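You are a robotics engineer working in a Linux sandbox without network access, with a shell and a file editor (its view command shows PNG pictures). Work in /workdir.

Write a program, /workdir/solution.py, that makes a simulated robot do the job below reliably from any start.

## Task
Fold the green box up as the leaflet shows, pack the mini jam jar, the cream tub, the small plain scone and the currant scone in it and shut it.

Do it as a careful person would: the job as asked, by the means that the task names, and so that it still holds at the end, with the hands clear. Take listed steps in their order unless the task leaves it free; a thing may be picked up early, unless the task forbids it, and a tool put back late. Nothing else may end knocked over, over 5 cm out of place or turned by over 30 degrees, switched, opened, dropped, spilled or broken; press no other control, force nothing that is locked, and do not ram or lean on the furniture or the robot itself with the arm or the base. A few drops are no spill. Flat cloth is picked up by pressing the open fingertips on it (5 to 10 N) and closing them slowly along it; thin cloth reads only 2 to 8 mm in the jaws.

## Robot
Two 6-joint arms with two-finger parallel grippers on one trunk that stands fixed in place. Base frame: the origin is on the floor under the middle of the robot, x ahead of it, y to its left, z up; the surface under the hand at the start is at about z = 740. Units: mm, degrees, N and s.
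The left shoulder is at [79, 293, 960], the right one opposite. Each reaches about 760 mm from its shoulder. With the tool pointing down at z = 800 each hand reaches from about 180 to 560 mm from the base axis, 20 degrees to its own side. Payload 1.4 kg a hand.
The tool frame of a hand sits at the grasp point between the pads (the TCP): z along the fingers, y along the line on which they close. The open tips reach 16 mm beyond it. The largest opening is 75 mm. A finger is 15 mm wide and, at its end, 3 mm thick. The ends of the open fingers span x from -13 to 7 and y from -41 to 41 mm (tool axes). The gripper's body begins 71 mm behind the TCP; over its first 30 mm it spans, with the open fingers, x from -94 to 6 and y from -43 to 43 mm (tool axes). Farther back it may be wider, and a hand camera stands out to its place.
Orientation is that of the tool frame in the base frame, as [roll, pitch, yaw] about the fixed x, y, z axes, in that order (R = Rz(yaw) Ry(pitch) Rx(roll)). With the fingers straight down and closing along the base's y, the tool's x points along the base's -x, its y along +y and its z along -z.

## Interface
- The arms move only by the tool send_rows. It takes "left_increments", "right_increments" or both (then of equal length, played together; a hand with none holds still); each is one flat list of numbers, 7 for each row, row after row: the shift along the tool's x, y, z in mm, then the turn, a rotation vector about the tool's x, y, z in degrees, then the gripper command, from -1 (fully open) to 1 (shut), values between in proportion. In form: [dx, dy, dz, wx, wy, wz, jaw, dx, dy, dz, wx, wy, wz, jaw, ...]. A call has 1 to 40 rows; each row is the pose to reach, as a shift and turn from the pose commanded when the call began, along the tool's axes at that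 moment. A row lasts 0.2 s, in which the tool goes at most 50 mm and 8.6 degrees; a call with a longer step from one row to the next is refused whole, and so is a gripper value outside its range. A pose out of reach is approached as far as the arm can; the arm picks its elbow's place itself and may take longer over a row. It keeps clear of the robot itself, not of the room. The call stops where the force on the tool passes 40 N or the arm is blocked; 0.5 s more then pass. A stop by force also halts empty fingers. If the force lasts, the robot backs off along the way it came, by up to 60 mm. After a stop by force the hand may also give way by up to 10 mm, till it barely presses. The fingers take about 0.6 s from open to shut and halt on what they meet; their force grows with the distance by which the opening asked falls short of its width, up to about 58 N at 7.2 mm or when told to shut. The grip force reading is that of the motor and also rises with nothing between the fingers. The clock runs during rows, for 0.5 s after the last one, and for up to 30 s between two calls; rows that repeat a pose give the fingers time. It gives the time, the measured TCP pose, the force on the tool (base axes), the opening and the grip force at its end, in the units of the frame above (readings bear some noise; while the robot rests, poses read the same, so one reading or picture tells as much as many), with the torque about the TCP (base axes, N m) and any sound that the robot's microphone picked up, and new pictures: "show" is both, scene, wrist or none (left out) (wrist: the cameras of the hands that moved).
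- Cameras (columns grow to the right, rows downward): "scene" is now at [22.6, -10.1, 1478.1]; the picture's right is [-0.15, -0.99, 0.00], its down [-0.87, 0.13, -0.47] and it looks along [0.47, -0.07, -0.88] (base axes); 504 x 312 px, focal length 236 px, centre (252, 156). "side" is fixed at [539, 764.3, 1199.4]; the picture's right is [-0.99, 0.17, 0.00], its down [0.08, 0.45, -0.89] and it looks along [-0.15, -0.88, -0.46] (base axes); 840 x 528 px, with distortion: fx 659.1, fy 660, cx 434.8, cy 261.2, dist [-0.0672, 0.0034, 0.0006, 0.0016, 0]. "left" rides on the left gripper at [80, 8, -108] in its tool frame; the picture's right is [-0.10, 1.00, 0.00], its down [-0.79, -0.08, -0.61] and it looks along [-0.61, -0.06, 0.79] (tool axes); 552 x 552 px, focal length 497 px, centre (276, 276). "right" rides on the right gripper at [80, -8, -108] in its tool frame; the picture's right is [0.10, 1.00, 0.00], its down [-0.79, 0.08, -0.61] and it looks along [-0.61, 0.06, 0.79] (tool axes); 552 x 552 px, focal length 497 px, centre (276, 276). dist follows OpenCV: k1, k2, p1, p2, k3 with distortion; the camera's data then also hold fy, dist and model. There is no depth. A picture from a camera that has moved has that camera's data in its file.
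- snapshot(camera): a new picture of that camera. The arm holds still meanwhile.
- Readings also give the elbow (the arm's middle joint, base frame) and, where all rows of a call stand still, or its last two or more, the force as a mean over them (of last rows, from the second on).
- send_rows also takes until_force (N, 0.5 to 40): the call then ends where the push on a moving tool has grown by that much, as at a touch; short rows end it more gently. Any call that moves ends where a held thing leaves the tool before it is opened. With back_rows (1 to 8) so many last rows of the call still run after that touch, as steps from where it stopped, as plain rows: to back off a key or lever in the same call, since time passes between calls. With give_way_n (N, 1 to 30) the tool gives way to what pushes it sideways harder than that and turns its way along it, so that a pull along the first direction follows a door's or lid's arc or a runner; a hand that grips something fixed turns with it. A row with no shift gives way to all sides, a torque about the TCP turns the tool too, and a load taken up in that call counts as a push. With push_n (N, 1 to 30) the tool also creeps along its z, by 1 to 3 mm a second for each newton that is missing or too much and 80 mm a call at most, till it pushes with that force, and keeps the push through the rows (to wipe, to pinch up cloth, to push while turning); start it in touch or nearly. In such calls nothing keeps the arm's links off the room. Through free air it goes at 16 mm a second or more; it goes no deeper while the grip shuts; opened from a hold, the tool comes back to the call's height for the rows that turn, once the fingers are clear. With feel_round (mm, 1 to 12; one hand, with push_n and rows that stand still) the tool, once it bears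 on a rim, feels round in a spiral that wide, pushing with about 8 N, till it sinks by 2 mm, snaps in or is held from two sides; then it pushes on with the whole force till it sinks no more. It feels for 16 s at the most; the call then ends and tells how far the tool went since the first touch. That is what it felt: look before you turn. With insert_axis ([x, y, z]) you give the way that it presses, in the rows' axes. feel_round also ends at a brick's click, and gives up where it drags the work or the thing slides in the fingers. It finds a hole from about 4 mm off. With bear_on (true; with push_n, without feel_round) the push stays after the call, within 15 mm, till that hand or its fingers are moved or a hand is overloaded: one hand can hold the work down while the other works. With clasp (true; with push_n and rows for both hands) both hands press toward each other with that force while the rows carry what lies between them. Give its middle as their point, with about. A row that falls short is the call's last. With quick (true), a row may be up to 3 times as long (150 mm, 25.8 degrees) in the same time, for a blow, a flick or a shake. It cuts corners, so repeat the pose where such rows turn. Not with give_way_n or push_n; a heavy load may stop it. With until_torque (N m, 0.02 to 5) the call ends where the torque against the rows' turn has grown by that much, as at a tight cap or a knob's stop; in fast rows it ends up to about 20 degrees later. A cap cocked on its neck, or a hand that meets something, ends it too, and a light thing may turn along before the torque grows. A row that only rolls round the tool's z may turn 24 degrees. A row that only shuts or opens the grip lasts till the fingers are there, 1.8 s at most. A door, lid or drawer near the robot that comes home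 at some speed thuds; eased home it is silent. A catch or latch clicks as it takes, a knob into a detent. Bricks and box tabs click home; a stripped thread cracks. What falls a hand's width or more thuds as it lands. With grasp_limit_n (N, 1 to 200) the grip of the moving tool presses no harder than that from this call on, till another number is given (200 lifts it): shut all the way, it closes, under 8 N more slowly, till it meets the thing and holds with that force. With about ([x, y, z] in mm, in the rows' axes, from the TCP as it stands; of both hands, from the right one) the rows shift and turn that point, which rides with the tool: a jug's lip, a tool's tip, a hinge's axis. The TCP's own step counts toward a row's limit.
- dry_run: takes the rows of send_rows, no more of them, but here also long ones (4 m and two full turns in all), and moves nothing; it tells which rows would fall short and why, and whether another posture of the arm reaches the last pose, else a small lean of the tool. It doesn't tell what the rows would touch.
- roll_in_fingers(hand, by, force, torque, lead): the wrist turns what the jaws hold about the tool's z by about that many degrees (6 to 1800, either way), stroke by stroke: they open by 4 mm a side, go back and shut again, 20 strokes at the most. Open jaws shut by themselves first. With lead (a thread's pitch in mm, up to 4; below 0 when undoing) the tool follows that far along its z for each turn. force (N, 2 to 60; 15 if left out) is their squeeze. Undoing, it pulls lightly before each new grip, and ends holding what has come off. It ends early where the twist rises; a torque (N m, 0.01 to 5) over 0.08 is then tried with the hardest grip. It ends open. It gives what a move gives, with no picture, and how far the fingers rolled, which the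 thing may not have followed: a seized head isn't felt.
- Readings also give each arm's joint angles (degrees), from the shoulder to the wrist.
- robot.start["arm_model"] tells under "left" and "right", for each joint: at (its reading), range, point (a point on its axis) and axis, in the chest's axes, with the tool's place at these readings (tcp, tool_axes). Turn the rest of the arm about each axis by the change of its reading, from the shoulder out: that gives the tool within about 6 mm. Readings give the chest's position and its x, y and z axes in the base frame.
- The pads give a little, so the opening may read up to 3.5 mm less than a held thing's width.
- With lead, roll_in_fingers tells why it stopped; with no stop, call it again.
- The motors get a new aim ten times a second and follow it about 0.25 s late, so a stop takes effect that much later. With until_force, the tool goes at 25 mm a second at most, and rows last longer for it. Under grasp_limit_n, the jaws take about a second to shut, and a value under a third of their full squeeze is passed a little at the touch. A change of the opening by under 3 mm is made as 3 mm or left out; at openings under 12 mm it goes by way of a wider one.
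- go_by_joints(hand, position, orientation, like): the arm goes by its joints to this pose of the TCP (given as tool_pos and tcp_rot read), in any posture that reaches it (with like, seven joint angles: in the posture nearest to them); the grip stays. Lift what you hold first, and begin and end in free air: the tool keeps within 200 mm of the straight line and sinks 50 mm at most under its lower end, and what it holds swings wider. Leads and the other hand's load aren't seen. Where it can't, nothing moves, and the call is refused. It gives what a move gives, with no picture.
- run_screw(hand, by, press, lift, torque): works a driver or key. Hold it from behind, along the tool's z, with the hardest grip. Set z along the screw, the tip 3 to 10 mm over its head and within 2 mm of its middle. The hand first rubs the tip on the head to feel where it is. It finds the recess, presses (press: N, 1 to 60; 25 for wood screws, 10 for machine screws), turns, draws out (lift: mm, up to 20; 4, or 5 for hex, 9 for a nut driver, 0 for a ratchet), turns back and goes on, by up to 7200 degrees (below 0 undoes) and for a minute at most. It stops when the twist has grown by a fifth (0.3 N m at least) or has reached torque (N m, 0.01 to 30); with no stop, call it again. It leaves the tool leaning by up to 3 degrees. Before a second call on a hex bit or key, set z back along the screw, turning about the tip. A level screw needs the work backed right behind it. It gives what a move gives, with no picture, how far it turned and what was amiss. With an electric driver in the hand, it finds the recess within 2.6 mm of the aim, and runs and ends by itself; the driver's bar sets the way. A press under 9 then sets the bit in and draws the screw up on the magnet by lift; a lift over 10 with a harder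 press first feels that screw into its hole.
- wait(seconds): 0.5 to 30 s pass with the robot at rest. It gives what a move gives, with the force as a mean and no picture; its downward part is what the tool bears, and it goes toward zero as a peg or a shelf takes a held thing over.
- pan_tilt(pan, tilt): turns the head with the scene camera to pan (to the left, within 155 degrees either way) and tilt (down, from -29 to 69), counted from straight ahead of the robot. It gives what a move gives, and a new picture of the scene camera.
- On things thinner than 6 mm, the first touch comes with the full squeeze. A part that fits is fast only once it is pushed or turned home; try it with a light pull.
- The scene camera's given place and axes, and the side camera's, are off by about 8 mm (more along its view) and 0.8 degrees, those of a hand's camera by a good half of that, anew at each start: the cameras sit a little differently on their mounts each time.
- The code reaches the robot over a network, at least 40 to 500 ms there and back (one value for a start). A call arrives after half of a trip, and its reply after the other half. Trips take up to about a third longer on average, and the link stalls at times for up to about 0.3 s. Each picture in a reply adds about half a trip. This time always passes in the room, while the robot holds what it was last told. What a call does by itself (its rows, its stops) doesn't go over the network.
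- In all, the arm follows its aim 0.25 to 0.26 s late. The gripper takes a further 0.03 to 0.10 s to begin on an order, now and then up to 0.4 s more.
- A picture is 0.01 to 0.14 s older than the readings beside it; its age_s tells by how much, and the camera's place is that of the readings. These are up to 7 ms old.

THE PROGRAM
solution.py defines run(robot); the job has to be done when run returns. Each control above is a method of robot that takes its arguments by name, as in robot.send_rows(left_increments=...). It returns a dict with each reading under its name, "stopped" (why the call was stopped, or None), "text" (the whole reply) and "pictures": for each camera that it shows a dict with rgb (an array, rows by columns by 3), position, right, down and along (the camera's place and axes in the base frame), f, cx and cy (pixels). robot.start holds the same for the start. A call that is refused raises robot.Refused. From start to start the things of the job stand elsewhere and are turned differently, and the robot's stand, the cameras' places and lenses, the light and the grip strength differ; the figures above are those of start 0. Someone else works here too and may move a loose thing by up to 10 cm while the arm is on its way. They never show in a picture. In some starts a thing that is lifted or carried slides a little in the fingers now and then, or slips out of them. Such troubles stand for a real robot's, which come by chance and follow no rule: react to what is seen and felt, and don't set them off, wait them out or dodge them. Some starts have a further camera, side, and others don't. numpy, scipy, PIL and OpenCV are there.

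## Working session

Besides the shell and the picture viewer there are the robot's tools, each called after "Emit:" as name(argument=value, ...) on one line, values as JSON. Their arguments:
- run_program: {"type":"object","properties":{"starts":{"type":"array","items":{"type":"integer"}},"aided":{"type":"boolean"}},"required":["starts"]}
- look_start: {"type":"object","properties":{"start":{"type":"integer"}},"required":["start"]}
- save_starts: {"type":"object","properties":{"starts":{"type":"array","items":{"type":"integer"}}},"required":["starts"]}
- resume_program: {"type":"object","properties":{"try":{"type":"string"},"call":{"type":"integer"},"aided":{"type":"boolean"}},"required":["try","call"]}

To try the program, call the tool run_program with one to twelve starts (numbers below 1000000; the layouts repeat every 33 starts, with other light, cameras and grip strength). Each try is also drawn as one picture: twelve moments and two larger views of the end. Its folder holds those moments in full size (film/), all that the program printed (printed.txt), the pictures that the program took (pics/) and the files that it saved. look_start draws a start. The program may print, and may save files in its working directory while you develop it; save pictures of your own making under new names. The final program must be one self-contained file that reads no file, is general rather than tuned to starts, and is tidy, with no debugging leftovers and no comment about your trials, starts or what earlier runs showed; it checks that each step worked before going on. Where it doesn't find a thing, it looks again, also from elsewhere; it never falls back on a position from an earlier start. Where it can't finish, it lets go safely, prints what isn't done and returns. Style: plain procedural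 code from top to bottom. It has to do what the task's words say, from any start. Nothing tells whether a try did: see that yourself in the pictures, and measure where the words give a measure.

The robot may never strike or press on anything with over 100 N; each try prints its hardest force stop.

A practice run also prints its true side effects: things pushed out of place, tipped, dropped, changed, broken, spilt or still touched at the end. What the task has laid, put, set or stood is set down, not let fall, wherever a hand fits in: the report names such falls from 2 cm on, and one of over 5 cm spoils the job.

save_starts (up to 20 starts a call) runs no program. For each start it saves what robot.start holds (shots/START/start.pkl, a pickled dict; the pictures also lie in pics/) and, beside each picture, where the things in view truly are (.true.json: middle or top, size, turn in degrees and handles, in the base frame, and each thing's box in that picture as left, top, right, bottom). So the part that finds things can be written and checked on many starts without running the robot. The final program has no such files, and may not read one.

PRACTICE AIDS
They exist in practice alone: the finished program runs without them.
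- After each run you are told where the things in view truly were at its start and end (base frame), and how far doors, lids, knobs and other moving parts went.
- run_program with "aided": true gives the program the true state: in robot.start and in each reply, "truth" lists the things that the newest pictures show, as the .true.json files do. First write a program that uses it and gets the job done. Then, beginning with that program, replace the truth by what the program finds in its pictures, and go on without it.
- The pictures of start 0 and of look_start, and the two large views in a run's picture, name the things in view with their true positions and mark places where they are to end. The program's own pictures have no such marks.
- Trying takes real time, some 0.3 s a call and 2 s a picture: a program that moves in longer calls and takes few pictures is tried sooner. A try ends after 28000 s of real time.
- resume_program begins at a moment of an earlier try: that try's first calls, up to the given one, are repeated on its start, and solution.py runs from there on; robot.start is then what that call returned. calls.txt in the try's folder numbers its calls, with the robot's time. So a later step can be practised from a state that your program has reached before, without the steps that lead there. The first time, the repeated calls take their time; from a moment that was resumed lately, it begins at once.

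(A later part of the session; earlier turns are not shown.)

Emit:
run_program(starts=[3027,3034,2243,2249,3024,3025,3028,3029,3031,3033], aided=true)

```text
start 3027: the program ran to its end; ended at 899 s after 377 calls; force stops 0; side effects: tea plain broken; picture: runs/157_start3027/film.png
truly, at the start (base frame, mm): green box middle [396.0, -3.0, 741.0], turned -83.0 degrees; mini jam jar middle [533.0, -450.0, 761.0], turned -31.0 degrees; green box inside top [400.0, -3.0, 743.0], turned -83.0 degrees; cream tub middle [476.0, -316.0, 757.0], turned -110.0 degrees; small plain scone middle [584.0, 181.0, 760.0], turned 50.0 degrees; currant scone middle [527.0, 287.0, 758.0], turned -121.0 degrees; green box left front ear middle [288.0, 112.0, 741.0], turned to -0.0 degrees (shut 90.0, open 0.0); green box right front ear middle [319.0, -141.0, 741.0], turned to -0.0 degrees (shut 90.0, open 0.0); green box left outer wall middle [380.0, 132.0, 741.0], turned to -0.0 degrees (shut 90.0, open 0.0); green box left wall top middle [375.0, 168.0, 741.0], turned to 0.0 degrees (shut 90.0, open 0.0); green box left inner wall middle [371.0, 204.0, 741.0], turned to 0.0 degrees (shut 90.0, open 0.0); green box right outer wall middle [413.0, -139.0, 741.0], turned to -0.0 degrees (shut 90.0, open 0.0); green box front wall middle [302.0, -15.0, 741.0], turned to 0.0 degrees (shut 90.0, open 0.0); green box right wall top middle [417.0, -175.0, 741.0], turned to 0.0 degrees (shut 90.0, open 0.0); green box right inner wall middle [421.0, -211.0, 741.0], turned to 0.0 degrees (shut 90.0, open 0.0); green box left back ear middle [473.0, 134.0, 741.0], turned to 0.0 degrees (shut 90.0, open 0.0)
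truly, at the end (base frame, mm): green box middle [391.0, -12.0, 741.0], turned -85.0 degrees; mini jam jar middle [533.0, -450.0, 761.0], turned -31.0 degrees; green box inside top [395.0, -12.0, 743.0], turned -85.0 degrees; cream tub middle [476.0, -316.0, 757.0], turned -110.0 degrees; small plain scone middle [532.0, 291.0, 758.0], turned 42.0 degrees; currant scone middle [518.0, 239.0, 757.0], turned -93.0 degrees; striped candy cane middle [349.0, 384.0, 786.0], turned -90.0 degrees; gingerbread fence middle [349.0, 468.0, 770.0], turned -90.0 degrees; pointed fir biscuit middle [399.0, 422.0, 791.0], turned -90.0 degrees; red door biscuit middle [349.0, 551.0, 777.0], turned -90.0 degrees; flat-topped fir biscuit middle [399.0, 518.0, 785.0], turned -90.0 degrees; gingerbread chimney middle [449.0, 387.0, 784.0], turned -90.0 degrees; gingerbread side wall middle [449.0, 501.0, 784.0], turned -90.0 degrees; gingerbread roof panel middle [499.0, 470.0, 798.0], turned -90.0 degrees; slotted biscuit stand middle [449.0, 470.0, 751.0], turned -90.0 degrees; doorway gable middle [549.0, 470.0, 815.0], turned -90.0 degrees
truly, parts that move: green box left front ear turns from 90 (shut) to 0 (open) degrees: -0 at the start, -0 to -0 on the way, -0 at the end; green box right front ear turns from 90 (shut) to 0 (open) degrees: -0 at the start, -0 to -0 on the way, -0 at the end; green box left outer wall turns from 90 (shut) to 0 (open) degrees: -0 at the start, -0 to -0 on the way, 0 at the end; green box left wall top turns from 90 (shut) to 0 (open) degrees: 0 at the start, 0 to 0 on the way, -0 at the end; green box left inner wall turns from 90 (shut) to 0 (open) degrees: 0 at the start, 0 to 0 on the way, -0 at the end; green box right outer wall turns from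 90 (shut) to 0 (open) degrees: -0 at the start, -0 to -0 on the way, -0 at the end; green box front wall turns from 90 (shut) to 0 (open) degrees: 0 at the start, 0 to 0 on the way, 0 at the end; green box right wall top turns from 90 (shut) to 0 (open) degrees: 0 at the start, 0 to 0 on the way, 0 at the end
f ('near', 1.5) y 187 width [45.9 45.6 41.9 41.6 42.2 41.2 41.4] gap [ 0.  36.2 39.1 45.2] maxF 37.1 stops 0 1
s ('long', 1.5) y 293 width [45.7 45.  44.1 43.7 43.8 22.7 40.7] gap [ 0.  12.1 40.5 45.4] maxF 22.8 stops 0 1

start 3034: the program ran to its end; ended at 881 s after 359 calls; force stops 0; side effects: tea fruit broken; picture: runs/157_start3034/film.png
truly, at the start (base frame, mm): green box middle [346.0, 54.0, 741.0], turned -60.0 degrees; mini jam jar middle [538.0, -256.0, 761.0], turned -79.0 degrees; green box inside top [350.0, 56.0, 743.0], turned -60.0 degrees; cream tub middle [445.0, -400.0, 757.0], turned 22.0 degrees; small plain scone middle [571.0, 214.0, 761.0], turned 112.0 degrees; currant scone middle [382.0, 332.0, 758.0], turned 131.0 degrees; green box left back ear middle [364.0, 211.0, 741.0], turned to 0.0 degrees (shut 90.0, open 0.0); green box left outer wall middle [279.0, 173.0, 741.0], turned to 0.0 degrees (shut 90.0, open 0.0); green box left wall top middle [261.0, 204.0, 741.0], turned to 0.0 degrees (shut 90.0, open 0.0); green box left inner wall middle [243.0, 235.0, 741.0], turned to 0.0 degrees (shut 90.0, open 0.0); green box left lid wing middle [452.0, 249.0, 741.0], turned to 0.0 degrees (shut 90.0, open 0.0); green box back wall middle [428.0, 101.0, 742.0], turned to 0.0 degrees (shut 90.0, open 0.0); green box right front ear middle [328.0, -103.0, 741.0], turned to -0.0 degrees (shut 90.0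, open 0.0); green box left front ear middle [202.0, 119.0, 741.0], turned to -0.0 degrees (shut 90.0, open 0.0); green box lid middle [509.0, 147.0, 741.0], turned to -0.0 degrees (shut 90.0, open 0.0); green box right wall top middle [432.0, -96.0, 741.0], turned to -0.0 degrees (shut 90.0, open 0.0)
truly, at the end (base frame, mm): green box middle [347.0, 54.0, 741.0], turned -61.0 degrees; mini jam jar middle [538.0, -256.0, 761.0], turned -79.0 degrees; green box inside top [351.0, 56.0, 743.0], turned -61.0 degrees; cream tub middle [445.0, -400.0, 757.0], turned 22.0 degrees; small plain scone middle [567.0, 218.0, 761.0], turned 114.0 degrees; currant scone middle [382.0, 330.0, 754.0], turned 135.0 degrees; striped candy cane middle [349.0, 434.0, 786.0], turned -90.0 degrees; pointed fir biscuit middle [399.0, 472.0, 791.0], turned -90.0 degrees; gingerbread fence middle [349.0, 518.0, 770.0], turned -90.0 degrees; gingerbread chimney middle [449.0, 437.0, 784.0], turned -90.0 degrees; flat-topped fir biscuit middle [399.0, 568.0, 785.0], turned -90.0 degrees; red door biscuit middle [349.0, 601.0, 777.0], turned -90.0 degrees; gingerbread side wall middle [449.0, 551.0, 784.0], turned -90.0 degrees; gingerbread roof panel middle [499.0, 520.0, 798.0], turned -90.0 degrees; green box left inner wall middle [245.0, 236.0, 742.0], turned to -0.0 degrees (shut 90.0, open 0.0); slotted biscuit stand middle [449.0, 520.0, 751.0], turned -90.0 degrees
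truly, parts that move: green box left back ear turns from 90 (shut) to 0 (open) degrees: 0 at the start, 0 to 0 on the way, 0 at the end; green box left outer wall turns from 90 (shut) to 0 (open) degrees: 0 at the start, 0 to 0 on the way, 0 at the end; green box left wall top turns from 90 (shut) to 0 (open) degrees: 0 at the start, 0 to 0 on the way, -0 at the end; green box left inner wall turns from 90 (shut) to 0 (open) degrees: 0 at the start, 0 to 0 on the way, -0 at the end; green box left lid wing turns from 90 (shut) to 0 (open) degrees: 0 at the start, 0 to 0 on the way, 0 at the end; green box back wall turns from 90 (shut) to 0 (open) degrees: 0 at the start, 0 to 0 on the way, 0 at the end; green box right front ear turns from 90 (shut) to 0 (open) degrees: -0 at the start, -0 to -0 on the way, -0 at the end; green box left front ear turns from 90 (shut) to 0 (open) degrees: -0 at the start, -0 to -0 on the way, -0 at the end
f ('long', 1.5) y 333 width [46.1 46.  27.8 44.  44.7 44.7 45.4] gap [ 0.  20.1 41.4 45.2] maxF 23.6 stops 0 2
s ('near', 1.5) y 214 width [45.  45.8 45.5 44.9 45.7 46.1 46.3] gap [40.3 40.7 43.3 45.2] maxF 4.4 stops 0 0

start 2243: the program ran to its end; ended at 950 s after 356 calls; force stops 0; side effects: tea plain broken; picture: runs/157_start2243/film.png
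truly, at the start (base frame, mm): green box middle [301.0, -2.0, 741.0], turned -52.0 degrees; mini jam jar middle [311.0, -241.0, 761.0], turned 64.0 degrees; green box inside top [304.0, 0.0, 743.0], turned -52.0 degrees; cream tub middle [502.0, -240.0, 757.0], turned 9.0 degrees; small plain scone middle [474.0, 366.0, 758.0], turned -26.0 degrees; currant scone middle [373.0, 301.0, 758.0], turned -18.0 degrees; green box right front ear middle [307.0, -160.0, 741.0], turned to -0.0 degrees (shut 90.0, open 0.0); green box right outer wall middle [385.0, -109.0, 741.0], turned to 0.0 degrees (shut 90.0, open 0.0); green box right wall top middle [408.0, -138.0, 741.0], turned to 0.0 degrees (shut 90.0, open 0.0); green box front wall middle [227.0, -61.0, 741.0], turned to 0.0 degrees (shut 90.0, open 0.0); green box right inner wall middle [430.0, -166.0, 741.0], turned to 0.0 degrees (shut 90.0, open 0.0); green box left back ear middle [294.0, 155.0, 741.0], turned to 0.0 degrees (shut 90.0, open 0.0); green box right back ear middle [453.0, -44.0, 741.0], turned to 0.0 degrees (shut 90.0, open 0.0); green box left outer wall middle [216.0, 105.0, 741.0], turned to 0.0 degrees (shut 90.0, open 0.0); green box left lid wing middle [376.0, 206.0, 741.0], turned to 0.0 degrees (shut 90.0, open 0.0); green box back wall middle [375.0, 56.0, 741.0], turned to -0.0 degrees (shut 90.0, open 0.0)
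truly, at the end (base frame, mm): green box middle [301.0, -2.0, 741.0], turned -52.0 degrees; mini jam jar middle [311.0, -241.0, 761.0], turned 64.0 degrees; green box inside top [304.0, 0.0, 743.0], turned -52.0 degrees; cream tub middle [502.0, -240.0, 757.0], turned 9.0 degrees; small plain scone middle [471.0, 364.0, 758.0], turned -18.0 degrees; currant scone middle [371.0, 298.0, 758.0], turned -25.0 degrees; striped candy cane middle [299.0, 484.0, 786.0], turned -90.0 degrees; pointed fir biscuit middle [349.0, 522.0, 791.0], turned -90.0 degrees; gingerbread chimney middle [399.0, 487.0, 784.0], turned -90.0 degrees; gingerbread fence middle [299.0, 568.0, 770.0], turned -90.0 degrees; flat-topped fir biscuit middle [349.0, 618.0, 785.0], turned -90.0 degrees; gingerbread roof panel middle [449.0, 570.0, 798.0], turned -90.0 degrees; gingerbread side wall middle [399.0, 601.0, 784.0], turned -90.0 degrees; slotted biscuit stand middle [399.0, 570.0, 751.0], turned -90.0 degrees; red door biscuit middle [299.0, 651.0, 777.0], turned -90.0 degrees; doorway gable middle [499.0, 570.0, 815.0], turned -90.0 degrees
truly, parts that move: green box right front ear turns from 90 (shut) to 0 (open) degrees: -0 at the start, -0 to -0 on the way, -0 at the end; green box right outer wall turns from 90 (shut) to 0 (open) degrees: 0 at the start, 0 to 0 on the way, 0 at the end; green box right wall top turns from 90 (shut) to 0 (open) degrees: 0 at the start, 0 to 0 on the way, 0 at the end; green box front wall turns from 90 (shut) to 0 (open) degrees: 0 at the start, 0 to 0 on the way, 0 at the end; green box right inner wall turns from 90 (shut) to 0 (open) degrees: 0 at the start, 0 to 0 on the way, 0 at the end; green box left back ear turns from 90 (shut) to 0 (open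) degrees: 0 at the start, 0 to 0 on the way, 0 at the end; green box right back ear turns from 90 (shut) to 0 (open) degrees: 0 at the start, 0 to 0 on the way, 0 at the end; green box left outer wall turns from 90 (shut) to 0 (open) degrees: 0 at the start, 0 to 0 on the way, 0 at the end
f ('near', 1.5) y 294 width [46.  45.4 43.8 21.1 43.1 43.4 43.6] gap [ 0.  37.6 41.4 45.4] maxF 5.8 stops 0 1
s ('long', 1.5) y 360 width [45.3 42.4 42.4 41.6 41.5 40.8 40.9] gap [34.6 36.  37.9 44.4] maxF 6.0 stops 0 0

start 2249: the program ran to its end; ended at 869 s after 370 calls; force stops 0; side effects: none; picture: runs/157_start2249/film.png
truly, at the start (base frame, mm): green box middle [424.0, -45.0, 741.0], turned -93.0 degrees; mini jam jar middle [596.0, -234.0, 761.0], turned 9.0 degrees; green box inside top [428.0, -45.0, 743.0], turned -93.0 degrees; cream tub middle [608.0, -349.0, 757.0], turned -147.0 degrees; small plain scone middle [475.0, 287.0, 758.0], turned -122.0 degrees; currant scone middle [633.0, 294.0, 758.0], turned 71.0 degrees; green box left front ear middle [338.0, 87.0, 741.0], turned to -0.0 degrees (shut 90.0, open 0.0); green box left outer wall middle [432.0, 91.0, 741.0], turned to 0.0 degrees (shut 90.0, open 0.0); green box left wall top middle [434.0, 127.0, 741.0], turned to 0.0 degrees (shut 90.0, open 0.0); green box left inner wall middle [436.0, 163.0, 741.0], turned to 0.0 degrees (shut 90.0, open 0.0); green box front wall middle [330.0, -40.0, 741.0], turned to 0.0 degrees (shut 90.0, open 0.0); green box left back ear middle [525.0, 77.0, 741.0], turned to 0.0 degrees (shut 90.0, open 0.0); striped candy cane middle [399.0, 384.0, 786.0], turned -90.0 degrees; green box back wall middle [519.0, -51.0, 741.0],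 turned to -0.0 degrees (shut 90.0, open 0.0); green box right inner wall middle [413.0, -254.0, 741.0], turned to 0.0 degrees (shut 90.0, open 0.0); green box right front ear middle [324.0, -167.0, 741.0], turned to -0.0 degrees (shut 90.0, open 0.0)
truly, at the end (base frame, mm): green box middle [424.0, -45.0, 741.0], turned -93.0 degrees; mini jam jar middle [596.0, -234.0, 761.0], turned 9.0 degrees; green box inside top [428.0, -45.0, 743.0], turned -93.0 degrees; cream tub middle [608.0, -349.0, 757.0], turned -147.0 degrees; small plain scone middle [468.0, 290.0, 758.0], turned -127.0 degrees; currant scone middle [631.0, 294.0, 758.0], turned 77.0 degrees; striped candy cane middle [399.0, 384.0, 786.0], turned -90.0 degrees; gingerbread fence middle [399.0, 468.0, 770.0], turned -90.0 degrees; pointed fir biscuit middle [449.0, 422.0, 791.0], turned -90.0 degrees; red door biscuit middle [399.0, 551.0, 777.0], turned -90.0 degrees; flat-topped fir biscuit middle [449.0, 518.0, 785.0], turned -90.0 degrees; gingerbread chimney middle [499.0, 387.0, 784.0], turned -90.0 degrees; gingerbread side wall middle [499.0, 501.0, 784.0], turned -90.0 degrees; green box right inner wall middle [413.0, -254.0, 741.0], turned to 0.0 degrees (shut 90.0, open 0.0); slotted biscuit stand middle [499.0, 470.0, 751.0], turned -90.0 degrees; gingerbread roof panel middle [549.0, 470.0, 798.0], turned -90.0 degrees
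truly, parts that move: green box left front ear turns from 90 (shut) to 0 (open) degrees: -0 at the start, -0 to -0 on the way, -0 at the end; green box left outer wall turns from 90 (shut) to 0 (open) degrees: 0 at the start, 0 to 0 on the way, 0 at the end; green box left wall top turns from 90 (shut) to 0 (open) degrees: 0 at the start, 0 to 0 on the way, 0 at the end; green box left inner wall turns from 90 (shut) to 0 (open) degrees: 0 at the start, 0 to 0 on the way, 0 at the end; green box front wall turns from 90 (shut) to 0 (open) degrees: 0 at the start, 0 to 0 on the way, 0 at the end; green box left back ear turns from 90 (shut) to 0 (open) degrees: 0 at the start, 0 to 0 on the way, 0 at the end; green box back wall turns from 90 (shut) to 0 (open) degrees: -0 at the start, -0 to -0 on the way, -0 at the end; green box right inner wall turns from 90 (shut) to 0 (open) degrees: 0 at the start, 0 to 0 on the way, 0 at the end
f ('near', 1.5) y 291 width [44.6 44.3 44.1 43.9 44.4 44.2 44.1] gap [38.  39.1 41.6 45.2] maxF 5.8 stops 0 0
s ('long', 1.5) y 297 width [46.  45.4 45.9 45.7 44.9 45.4 45.3] gap [40.3 40.6 43.2 45.5] maxF 4.3 stops 0 0

start 3024: the program ran to its end; ended at 844 s after 348 calls; force stops 0; side effects: none; picture: runs/157_start3024/film.png
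truly, at the start (base frame, mm): green box middle [354.0, -98.0, 741.0], turned -66.0 degrees; mini jam jar middle [296.0, -387.0, 761.0], turned 178.0 degrees; green box inside top [358.0, -96.0, 743.0], turned -66.0 degrees; cream tub middle [484.0, -531.0, 757.0], turned -179.0 degrees; small plain scone middle [545.0, 112.0, 758.0], turned -65.0 degrees; currant scone middle [364.0, 230.0, 758.0], turned 9.0 degrees; green box left outer wall middle [298.0, 27.0, 741.0], turned to 0.0 degrees (shut 90.0, open 0.0); green box left wall top middle [284.0, 60.0, 741.0], turned to 0.0 degrees (shut 90.0, open 0.0); green box right front ear middle [321.0, -252.0, 741.0], turned to -0.0 degrees (shut 90.0, open 0.0); green box left front ear middle [217.0, -19.0, 741.0], turned to -0.0 degrees (shut 90.0, open 0.0); green box left inner wall middle [269.0, 93.0, 741.0], turned to 0.0 degrees (shut 90.0, open 0.0); green box left back ear middle [387.0, 57.0, 741.0], turned to 0.0 degrees (shut 90.0, open 0.0); green box right wall top middle [425.0, -256.0, 741.0], turned to 0.0 degrees (shut 90.0, open 0.0); green box right outer wall middle [410.0, -222.0, 741.0], turned to 0.0 degrees (shut 90.0, open 0.0); green box right inner wall middle [439.0, -288.0, 741.0], turned to 0.0 degrees (shut 90.0, open 0.0); green box front wall middle [268.0, -136.0, 741.0], turned to 0.0 degrees (shut 90.0, open 0.0)
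truly, at the end (base frame, mm): green box middle [354.0, -98.0, 741.0], turned -66.0 degrees; mini jam jar middle [296.0, -387.0, 761.0], turned 178.0 degrees; green box inside top [358.0, -96.0, 743.0], turned -66.0 degrees; cream tub middle [484.0, -531.0, 757.0], turned -179.0 degrees; small plain scone middle [545.0, 113.0, 758.0], turned -54.0 degrees; currant scone middle [362.0, 228.0, 758.0], turned 3.0 degrees; striped candy cane middle [299.0, 334.0, 786.0], turned -90.0 degrees; gingerbread fence middle [299.0, 418.0, 770.0], turned -90.0 degrees; pointed fir biscuit middle [349.0, 372.0, 791.0], turned -90.0 degrees; flat-topped fir biscuit middle [349.0, 468.0, 785.0], turned -90.0 degrees; red door biscuit middle [299.0, 501.0, 777.0], turned -90.0 degrees; gingerbread side wall middle [399.0, 451.0, 784.0], turned -90.0 degrees; gingerbread chimney middle [399.0, 337.0, 784.0], turned -90.0 degrees; gingerbread roof panel middle [449.0, 420.0, 798.0], turned -90.0 degrees; slotted biscuit stand middle [399.0, 420.0, 751.0], turned -90.0 degrees; doorway gable middle [499.0, 420.0, 815.0], turned -90.0 degrees
truly, parts that move: green box left outer wall turns from 90 (shut) to 0 (open) degrees: 0 at the start, 0 to 0 on the way, 0 at the end; green box left wall top turns from 90 (shut) to 0 (open) degrees: 0 at the start, 0 to 0 on the way, -0 at the end; green box right front ear turns from 90 (shut) to 0 (open) degrees: -0 at the start, -0 to -0 on the way, -0 at the end; green box left front ear turns from 90 (shut) to 0 (open) degrees: -0 at the start, -0 to -0 on the way, -0 at the end; green box left inner wall turns from 90 (shut) to 0 (open) degrees: 0 at the start, 0 to 0 on the way, -0 at the end; green box left back ear turns from 90 (shut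) to 0 (open) degrees: 0 at the start, 0 to 0 on the way, 0 at the end; green box right wall top turns from 90 (shut) to 0 (open) degrees: 0 at the start, 0 to 0 on the way, 0 at the end; green box right outer wall turns from 90 (shut) to 0 (open) degrees: 0 at the start, 0 to 0 on the way, 0 at the end
f ('near', 1.5) y 236 width [46.4 41.1 40.  40.5 40.8 40.4 40.4] gap [34.2 35.5 38.4 44.4] maxF 22.3 stops 0 0
s ('long', 1.5) y 121 width [46.2 46.4 46.5 46.2 46.3 45.9 46.8] gap [41.7 43.9 44.4 45.5] maxF 3.5 stops 0 0

start 3025: the program ran to its end; ended at 913 s after 361 calls; force stops 0; side effects: none; picture: runs/157_start3025/film.png
truly, at the start (base frame, mm): green box middle [401.0, 99.0, 741.0], turned -122.0 degrees; mini jam jar middle [558.0, -284.0, 761.0], turned 166.0 degrees; green box inside top [405.0, 97.0, 743.0], turned -122.0 degrees; cream tub middle [392.0, -247.0, 757.0], turned 117.0 degrees; small plain scone middle [406.0, 359.0, 758.0], turned -127.0 degrees; currant scone middle [661.0, 426.0, 758.0], turned 3.0 degrees; green box right inner wall middle [291.0, -78.0, 741.0], turned to 0.0 degrees (shut 90.0, open 0.0); green box right wall top middle [310.0, -48.0, 741.0], turned to 0.0 degrees (shut 90.0, open 0.0); green box front wall middle [321.0, 149.0, 741.0], turned to 0.0 degrees (shut 90.0, open 0.0); green box right outer wall middle [329.0, -17.0, 741.0], turned to 0.0 degrees (shut 90.0, open 0.0); green box right front ear middle [255.0, 40.0, 741.0], turned to -0.0 degrees (shut 90.0, open 0.0); green box left front ear middle [389.0, 257.0, 741.0], turned to -0.0 degrees (shut 90.0, open 0.0); green box right back ear middle [413.0, -58.0, 741.0], turned to 0.0 degrees (shut 90.0, open 0.0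); green box left outer wall middle [473.0, 215.0, 741.0], turned to 0.0 degrees (shut 90.0, open 0.0); green box left wall top middle [493.0, 246.0, 741.0], turned to 0.0 degrees (shut 90.0, open 0.0); green box back wall middle [482.0, 49.0, 741.0], turned to -0.0 degrees (shut 90.0, open 0.0)
truly, at the end (base frame, mm): green box middle [401.0, 99.0, 741.0], turned -122.0 degrees; mini jam jar middle [558.0, -284.0, 761.0], turned 166.0 degrees; green box inside top [405.0, 97.0, 743.0], turned -122.0 degrees; cream tub middle [392.0, -247.0, 757.0], turned 117.0 degrees; small plain scone middle [400.0, 362.0, 758.0], turned -124.0 degrees; currant scone middle [661.0, 420.0, 758.0], turned -1.0 degrees; striped candy cane middle [399.0, 484.0, 786.0], turned -90.0 degrees; pointed fir biscuit middle [449.0, 522.0, 791.0], turned -90.0 degrees; gingerbread fence middle [399.0, 568.0, 770.0], turned -90.0 degrees; gingerbread chimney middle [499.0, 487.0, 784.0], turned -90.0 degrees; green box left front ear middle [389.0, 257.0, 741.0], turned to -0.0 degrees (shut 90.0, open 0.0); flat-topped fir biscuit middle [449.0, 618.0, 785.0], turned -90.0 degrees; red door biscuit middle [399.0, 651.0, 777.0], turned -90.0 degrees; gingerbread side wall middle [499.0, 601.0, 784.0], turned -90.0 degrees; slotted biscuit stand middle [499.0, 570.0, 751.0], turned -90.0 degrees; gingerbread roof panel middle [549.0, 570.0, 798.0], turned -90.0 degrees
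truly, parts that move: green box right inner wall turns from 90 (shut) to 0 (open) degrees: 0 at the start, 0 to 0 on the way, 0 at the end; green box right wall top turns from 90 (shut) to 0 (open) degrees: 0 at the start, 0 to 0 on the way, 0 at the end; green box front wall turns from 90 (shut) to 0 (open) degrees: 0 at the start, 0 to 0 on the way, 0 at the end; green box right outer wall turns from 90 (shut) to 0 (open) degrees: 0 at the start, 0 to 0 on the way, 0 at the end; green box right front ear turns from 90 (shut) to 0 (open) degrees: -0 at the start, -0 to -0 on the way, -0 at the end; green box left front ear turns from 90 (shut) to 0 (open) degrees: -0 at the start, -0 to -0 on the way, -0 at the end; green box right back ear turns from 90 (shut) to 0 (open) degrees: 0 at the start, 0 to 0 on the way, 0 at the end; green box left outer wall turns from 90 (shut) to 0 (open) degrees: 0 at the start, 0 to 0 on the way, 0 at the end
f ('long', 1.5) y 427 width [45.  45.9 44.6 44.1 44.2 44.1 44.5] gap [38.1 40.3 41.5 45.3] maxF 5.5 stops 0 0
s ('near', 1.5) y 361 width [46.1 45.9 46.4 46.1 46.7 45.8 46.6] gap [41.5 41.7 44.3 45.3] maxF 4.0 stops 0 0

start 3028: the program ran to its end; ended at 892 s after 367 calls; force stops 0; side effects: tea plain broken; picture: runs/157_start3028/film.png
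truly, at the start (base frame, mm): green box middle [390.0, 30.0, 741.0], turned -89.0 degrees; mini jam jar middle [422.0, -294.0, 761.0], turned -10.0 degrees; green box inside top [394.0, 30.0, 743.0], turned -89.0 degrees; cream tub middle [518.0, -263.0, 757.0], turned -53.0 degrees; small plain scone middle [592.0, 225.0, 758.0], turned 76.0 degrees; currant scone middle [330.0, 327.0, 758.0], turned 57.0 degrees; green box left front ear middle [295.0, 156.0, 741.0], turned to -0.0 degrees (shut 90.0, open 0.0); green box front wall middle [295.0, 29.0, 741.0], turned to 0.0 degrees (shut 90.0, open 0.0); green box left outer wall middle [388.0, 167.0, 741.0], turned to 0.0 degrees (shut 90.0, open 0.0); green box left wall top middle [388.0, 203.0, 741.0], turned to 0.0 degrees (shut 90.0, open 0.0); green box left inner wall middle [387.0, 239.0, 741.0], turned to 0.0 degrees (shut 90.0, open 0.0); green box right front ear middle [298.0, -98.0, 741.0], turned to -0.0 degrees (shut 90.0, open 0.0); green box left back ear middle [481.0, 159.0, 741.0], turned to 0.0 degrees (shut 90.0, open 0.0); green box back wall middle [484.0, 31.0, 741.0], turned to -0.0 degrees (shut 90.0, open 0.0); green box right outer wall middle [391.0, -106.0, 741.0], turned to 0.0 degrees (shut 90.0, open 0.0); green box right inner wall middle [392.0, -179.0, 741.0], turned to 0.0 degrees (shut 90.0, open 0.0)
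truly, at the end (base frame, mm): green box middle [390.0, 30.0, 741.0], turned -89.0 degrees; mini jam jar middle [422.0, -294.0, 761.0], turned -10.0 degrees; green box inside top [394.0, 30.0, 743.0], turned -89.0 degrees; cream tub middle [518.0, -263.0, 757.0], turned -53.0 degrees; small plain scone middle [592.0, 227.0, 758.0], turned 71.0 degrees; currant scone middle [317.0, 323.0, 758.0], turned 59.0 degrees; striped candy cane middle [349.0, 434.0, 786.0], turned -90.0 degrees; pointed fir biscuit middle [399.0, 472.0, 791.0], turned -90.0 degrees; gingerbread fence middle [349.0, 518.0, 770.0], turned -90.0 degrees; gingerbread chimney middle [449.0, 437.0, 784.0], turned -90.0 degrees; flat-topped fir biscuit middle [399.0, 568.0, 785.0], turned -90.0 degrees; red door biscuit middle [349.0, 601.0, 777.0], turned -90.0 degrees; gingerbread side wall middle [449.0, 551.0, 784.0], turned -90.0 degrees; gingerbread roof panel middle [499.0, 520.0, 798.0], turned -90.0 degrees; slotted biscuit stand middle [449.0, 520.0, 751.0], turned -90.0 degrees; green box left inner wall middle [387.0, 239.0, 741.0], turned to 0.0 degrees (shut 90.0, open 0.0)
truly, parts that move: green box left front ear turns from 90 (shut) to 0 (open) degrees: -0 at the start, -0 to -0 on the way, -0 at the end; green box front wall turns from 90 (shut) to 0 (open) degrees: 0 at the start, 0 to 0 on the way, 0 at the end; green box left outer wall turns from 90 (shut) to 0 (open) degrees: 0 at the start, 0 to 0 on the way, 0 at the end; green box left wall top turns from 90 (shut) to 0 (open) degrees: 0 at the start, 0 to 0 on the way, 0 at the end; green box left inner wall turns from 90 (shut) to 0 (open) degrees: 0 at the start, 0 to 0 on the way, 0 at the end; green box right front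 ear turns from 90 (shut) to 0 (open) degrees: -0 at the start, -0 to -0 on the way, -0 at the end; green box left back ear turns from 90 (shut) to 0 (open) degrees: 0 at the start, 0 to 0 on the way, 0 at the end; green box back wall turns from 90 (shut) to 0 (open) degrees: -0 at the start, -0 to -0 on the way, -0 at the end
f ('long', 1.5) y 325 width [46.  46.7 46.3 45.5 46.  46.3 43.7] gap [37.6 40.9 44.3 45.4] maxF 5.3 stops 0 0
s ('near', 1.5) y 226 width [45.7 46.3 46.  46.  46.3 45.5 43.7] gap [36.5 40.9 43.9 45.4] maxF 6.1 stops 0 0

start 3029: the program ran to its end; ended at 843 s after 362 calls; force stops 0; side effects: none; picture: runs/157_start3029/film.png
truly, at the start (base frame, mm): green box middle [457.0, 42.0, 741.0], turned -96.0 degrees; mini jam jar middle [290.0, -259.0, 761.0], turned 164.0 degrees; green box inside top [461.0, 42.0, 743.0], turned -96.0 degrees; cream tub middle [424.0, -299.0, 757.0], turned -113.0 degrees; small plain scone middle [603.0, 259.0, 758.0], turned 43.0 degrees; currant scone middle [299.0, 279.0, 758.0], turned -99.0 degrees; green box right front ear middle [351.0, -75.0, 741.0], turned to -0.0 degrees (shut 90.0, open 0.0); green box left front ear middle [377.0, 179.0, 741.0], turned to -0.0 degrees (shut 90.0, open 0.0); green box front wall middle [363.0, 52.0, 741.0], turned to 0.0 degrees (shut 90.0, open 0.0); green box right wall top middle [439.0, -129.0, 741.0], turned to 0.0 degrees (shut 90.0, open 0.0); green box right inner wall middle [435.0, -165.0, 741.0], turned to 0.0 degrees (shut 90.0, open 0.0); green box right outer wall middle [443.0, -93.0, 741.0], turned to 0.0 degrees (shut 90.0, open 0.0); green box left outer wall middle [471.0, 178.0, 741.0], turned to 0.0 degrees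 (shut 90.0, open 0.0); green box left wall top middle [475.0, 214.0, 741.0], turned to 0.0 degrees (shut 90.0, open 0.0); green box left inner wall middle [479.0, 250.0, 741.0], turned to 0.0 degrees (shut 90.0, open 0.0); green box right back ear middle [536.0, -94.0, 741.0], turned to 0.0 degrees (shut 90.0, open 0.0)
truly, at the end (base frame, mm): green box middle [457.0, 42.0, 741.0], turned -96.0 degrees; mini jam jar middle [290.0, -259.0, 761.0], turned 164.0 degrees; green box inside top [461.0, 42.0, 743.0], turned -96.0 degrees; cream tub middle [424.0, -299.0, 757.0], turned -113.0 degrees; small plain scone middle [588.0, 261.0, 758.0], turned 51.0 degrees; currant scone middle [295.0, 286.0, 758.0], turned -100.0 degrees; striped candy cane middle [349.0, 434.0, 786.0], turned -90.0 degrees; pointed fir biscuit middle [399.0, 472.0, 791.0], turned -90.0 degrees; gingerbread fence middle [349.0, 518.0, 770.0], turned -90.0 degrees; gingerbread chimney middle [449.0, 437.0, 784.0], turned -90.0 degrees; flat-topped fir biscuit middle [399.0, 568.0, 785.0], turned -90.0 degrees; red door biscuit middle [349.0, 601.0, 777.0], turned -90.0 degrees; gingerbread side wall middle [449.0, 551.0, 784.0], turned -90.0 degrees; gingerbread roof panel middle [499.0, 520.0, 798.0], turned -90.0 degrees; slotted biscuit stand middle [449.0, 520.0, 751.0], turned -90.0 degrees; doorway gable middle [549.0, 520.0, 815.0], turned -90.0 degrees
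truly, parts that move: green box right front ear turns from 90 (shut) to 0 (open) degrees: -0 at the start, -0 to -0 on the way, -0 at the end; green box left front ear turns from 90 (shut) to 0 (open) degrees: -0 at the start, -0 to -0 on the way, -0 at the end; green box front wall turns from 90 (shut) to 0 (open) degrees: 0 at the start, 0 to 0 on the way, 0 at the end; green box right wall top turns from 90 (shut) to 0 (open) degrees: 0 at the start, 0 to 0 on the way, 0 at the end; green box right inner wall turns from 90 (shut) to 0 (open) degrees: 0 at the start, 0 to 0 on the way, 0 at the end; green box right outer wall turns from 90 (shut) to 0 (open) degrees: 0 at the start, 0 to 0 on the way, 0 at the end; green box left outer wall turns from 90 (shut) to 0 (open) degrees: 0 at the start, 0 to 0 on the way, 0 at the end; green box left wall top turns from 90 (shut) to 0 (open) degrees: 0 at the start, 0 to 0 on the way, 0 at the end
f ('long', 1.5) y 275 width [45.5 46.3 45.7 46.1 46.4 46.3 46.3] gap [40.3 40.6 44.2 48.2] maxF 4.3 stops 0 0
s ('near', 1.5) y 256 width [45.8 46.3 45.9 45.8 45.1 45.8 45.1] gap [ 0.  40.4 43.2 45.2] maxF 4.8 stops 0 1

start 3031: the program ran to its end; ended at 986 s after 362 calls; force stops 0; side effects: none; picture: runs/157_start3031/film.png
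truly, at the start (base frame, mm): green box middle [444.0, 16.0, 741.0], turned -100.0 degrees; mini jam jar middle [551.0, -327.0, 761.0], turned -97.0 degrees; green box inside top [448.0, 15.0, 743.0], turned -100.0 degrees; cream tub middle [473.0, -338.0, 757.0], turned 38.0 degrees; small plain scone middle [501.0, 325.0, 758.0], turned -63.0 degrees; currant scone middle [647.0, 267.0, 758.0], turned 115.0 degrees; striped candy cane middle [349.0, 434.0, 786.0], turned -90.0 degrees; gingerbread fence middle [349.0, 518.0, 770.0], turned -90.0 degrees; pointed fir biscuit middle [399.0, 472.0, 791.0], turned -90.0 degrees; red door biscuit middle [349.0, 601.0, 777.0], turned -90.0 degrees; flat-topped fir biscuit middle [399.0, 568.0, 785.0], turned -90.0 degrees; gingerbread chimney middle [449.0, 437.0, 784.0], turned -90.0 degrees; gingerbread side wall middle [449.0, 551.0, 784.0], turned -90.0 degrees; gingerbread roof panel middle [499.0, 520.0, 798.0], turned -90.0 degrees; slotted biscuit stand middle [449.0, 520.0, 751.0], turned -90.0 degrees; doorway gable middle [549.0, 520.0, 815.0], turned -90.0 degrees
truly, at the end (base frame, mm): green box middle [444.0, 16.0, 741.0], turned -100.0 degrees; mini jam jar middle [551.0, -327.0, 761.0], turned -97.0 degrees; green box inside top [448.0, 15.0, 743.0], turned -100.0 degrees; cream tub middle [473.0, -338.0, 757.0], turned 38.0 degrees; small plain scone middle [498.0, 324.0, 758.0], turned -57.0 degrees; currant scone middle [642.0, 266.0, 758.0], turned 123.0 degrees; striped candy cane middle [349.0, 434.0, 786.0], turned -90.0 degrees; pointed fir biscuit middle [399.0, 472.0, 791.0], turned -90.0 degrees; gingerbread fence middle [349.0, 518.0, 770.0], turned -90.0 degrees; gingerbread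 chimney middle [449.0, 437.0, 784.0], turned -90.0 degrees; flat-topped fir biscuit middle [399.0, 568.0, 785.0], turned -90.0 degrees; red door biscuit middle [349.0, 601.0, 777.0], turned -90.0 degrees; gingerbread side wall middle [449.0, 551.0, 784.0], turned -90.0 degrees; gingerbread roof panel middle [499.0, 520.0, 798.0], turned -90.0 degrees; slotted biscuit stand middle [449.0, 520.0, 751.0], turned -90.0 degrees; doorway gable middle [549.0, 520.0, 815.0], turned -90.0 degrees
truly, parts that move: green box front wall turns from 90 (shut) to 0 (open) degrees: 0 at the start, 0 to 0 on the way, 0 at the end; green box right front ear turns from 90 (shut) to 0 (open) degrees: -0 at the start, -0 to -0 on the way, -0 at the end; green box right outer wall turns from 90 (shut) to 0 (open) degrees: 0 at the start, 0 to 0 on the way, 0 at the end; green box back wall turns from 90 (shut) to 0 (open) degrees: -0 at the start, -0 to -0 on the way, -0 at the end; green box left front ear turns from 90 (shut) to 0 (open) degrees: -0 at the start, -0 to -0 on the way, -0 at the end; green box left outer wall turns from 90 (shut) to 0 (open) degrees: 0 at the start, 0 to 0 on the way, 0 at the end; green box right wall top turns from 90 (shut) to 0 (open) degrees: 0 at the start, 0 to 0 on the way, 0 at the end; green box right back ear turns from 90 (shut) to 0 (open) degrees: 0 at the start, 0 to 0 on the way, 0 at the end
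f ('near', 1.5) y 320 width [46.2 46.3 46.1 43.6 43.5 43.6 43.6] gap [37.6 38.8 41.4 44.5] maxF 6.0 stops 0 0
s ('long', 1.5) y 262 width [46.  46.1 46.6 46.1 46.  46.  45.4] gap [39.9 40.7 44.1 45.2] maxF 7.6 stops 0 0

start 3033: the program ran to its end; ended at 869 s after 370 calls; force stops 0; side effects: tea plain broken; picture: runs/157_start3033/film.png
truly, at the start (base frame, mm): green box middle [410.0, 76.0, 741.0], turned -123.0 degrees; mini jam jar middle [512.0, -274.0, 761.0], turned 15.0 degrees; green box inside top [413.0, 73.0, 743.0], turned -123.0 degrees; cream tub middle [630.0, -213.0, 757.0], turned -10.0 degrees; small plain scone middle [700.0, 181.0, 758.0], turned -36.0 degrees; currant scone middle [569.0, 355.0, 758.0], turned 56.0 degrees; striped candy cane middle [399.0, 434.0, 786.0], turned -90.0 degrees; gingerbread fence middle [399.0, 518.0, 770.0], turned -90.0 degrees; red door biscuit middle [399.0, 601.0, 777.0], turned -90.0 degrees; green box right inner wall middle [297.0, -100.0, 741.0], turned to 0.0 degrees (shut 90.0, open 0.0); green box right wall top middle [316.0, -70.0, 741.0], turned to 0.0 degrees (shut 90.0, open 0.0); flat-topped fir biscuit middle [449.0, 568.0, 785.0], turned -90.0 degrees; green box right outer wall middle [336.0, -39.0, 741.0], turned to 0.0 degrees (shut 90.0, open 0.0); pointed fir biscuit middle [449.0, 472.0, 791.0], turned -90.0 degrees; green box right back ear middle [419.0, -82.0, 741.0], turned to 0.0 degrees (shut 90.0, open 0.0); gingerbread side wall middle [499.0, 551.0, 784.0], turned -90.0 degrees
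truly, at the end (base frame, mm): green box middle [410.0, 76.0, 741.0], turned -123.0 degrees; mini jam jar middle [512.0, -274.0, 761.0], turned 15.0 degrees; green box inside top [413.0, 73.0, 743.0], turned -123.0 degrees; cream tub middle [630.0, -213.0, 757.0], turned -10.0 degrees; small plain scone middle [698.0, 182.0, 758.0], turned -33.0 degrees; currant scone middle [570.0, 357.0, 758.0], turned 67.0 degrees; striped candy cane middle [399.0, 434.0, 786.0], turned -90.0 degrees; gingerbread fence middle [399.0, 518.0, 770.0], turned -90.0 degrees; pointed fir biscuit middle [449.0, 472.0, 791.0], turned -90.0 degrees; gingerbread chimney middle [499.0, 437.0, 784.0], turned -90.0 degrees; red door biscuit middle [399.0, 601.0, 777.0], turned -90.0 degrees; flat-topped fir biscuit middle [449.0, 568.0, 785.0], turned -90.0 degrees; gingerbread side wall middle [499.0, 551.0, 784.0], turned -90.0 degrees; green box left front ear middle [400.0, 233.0, 741.0], turned to -0.0 degrees (shut 90.0, open 0.0); gingerbread roof panel middle [549.0, 520.0, 798.0], turned -90.0 degrees; slotted biscuit stand middle [499.0, 520.0, 751.0], turned -90.0 degrees
truly, parts that move: green box right inner wall turns from 90 (shut) to 0 (open) degrees: 0 at the start, 0 to 0 on the way, 0 at the end; green box right wall top turns from 90 (shut) to 0 (open) degrees: 0 at the start, 0 to 0 on the way, 0 at the end; green box right outer wall turns from 90 (shut) to 0 (open) degrees: 0 at the start, 0 to 0 on the way, 0 at the end; green box right back ear turns from 90 (shut) to 0 (open) degrees: 0 at the start, 0 to 0 on the way, 0 at the end; green box right front ear turns from 90 (shut) to 0 (open) degrees: -0 at the start, -0 to -0 on the way, -0 at the end; green box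 right lid wing turns from 90 (shut) to 0 (open) degrees: 0 at the start, 0 to 0 on the way, 0 at the end; green box back wall turns from 90 (shut) to 0 (open) degrees: -0 at the start, -0 to -0 on the way, -0 at the end; green box left front ear turns from 90 (shut) to 0 (open) degrees: -0 at the start, -0 to -0 on the way, -0 at the end
f ('long', 1.5) y 180 width [46.3 43.3 40.6 41.5 41.2 37.6 37.6] gap [22.5 33.9 38.  45.3] maxF 6.1 stops 0 1
s ('near', 1.5) y 356 width [46.  46.2 46.  45.7 45.7 44.4 43.6] gap [37.7 40.8 42.3 47.8] maxF 5.7 stops 0 0
```

```bash
cd /workdir && cp final_152.py solution.py && python3 tools/lint.py; wc solution.py; md5sum solution.py final_152.py; head -30 solution.py
```

```text
unused top []
undefined []
S attrs only stored set() only loaded set()
lines 2256 triple blank 0
  2256  13492 100747 solution.py
3f6621edbccd14d589a61182a744505f  solution.py
3f6621edbccd14d589a61182a744505f  final_152.py
"""Fold the flat mailer box, pack the four cream-tea things in it and shut it.

Lengths are in mm and angles in degrees. The work is done in the table frame: x to the robot's
right, y ahead of it, z up from the table top. The box frame has its origin in the middle of the
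box's floor, x toward its right side wall and y toward its lid.
"""
import itertools
import re
from types import SimpleNamespace

import cv2
import numpy as np
from scipy import ndimage
from scipy.optimize import lsq_linear
from scipy.spatial.transform import Rotation

HANDS = ("left", "right")
SIDE = {"left": -1, "right": 1}
OTHER = {"left": "right", "right": "left"}
TABLE_AXES = np.array([[0.0, -1, 0], [1, 0, 0], [0, 0, 1]])
TABLE_ORIGIN = np.array([0.0, 0, 740])
X, Y, Z = np.eye(3)

S = SimpleNamespace()


class Failed(Exception):
    """A step could not be done."""
```

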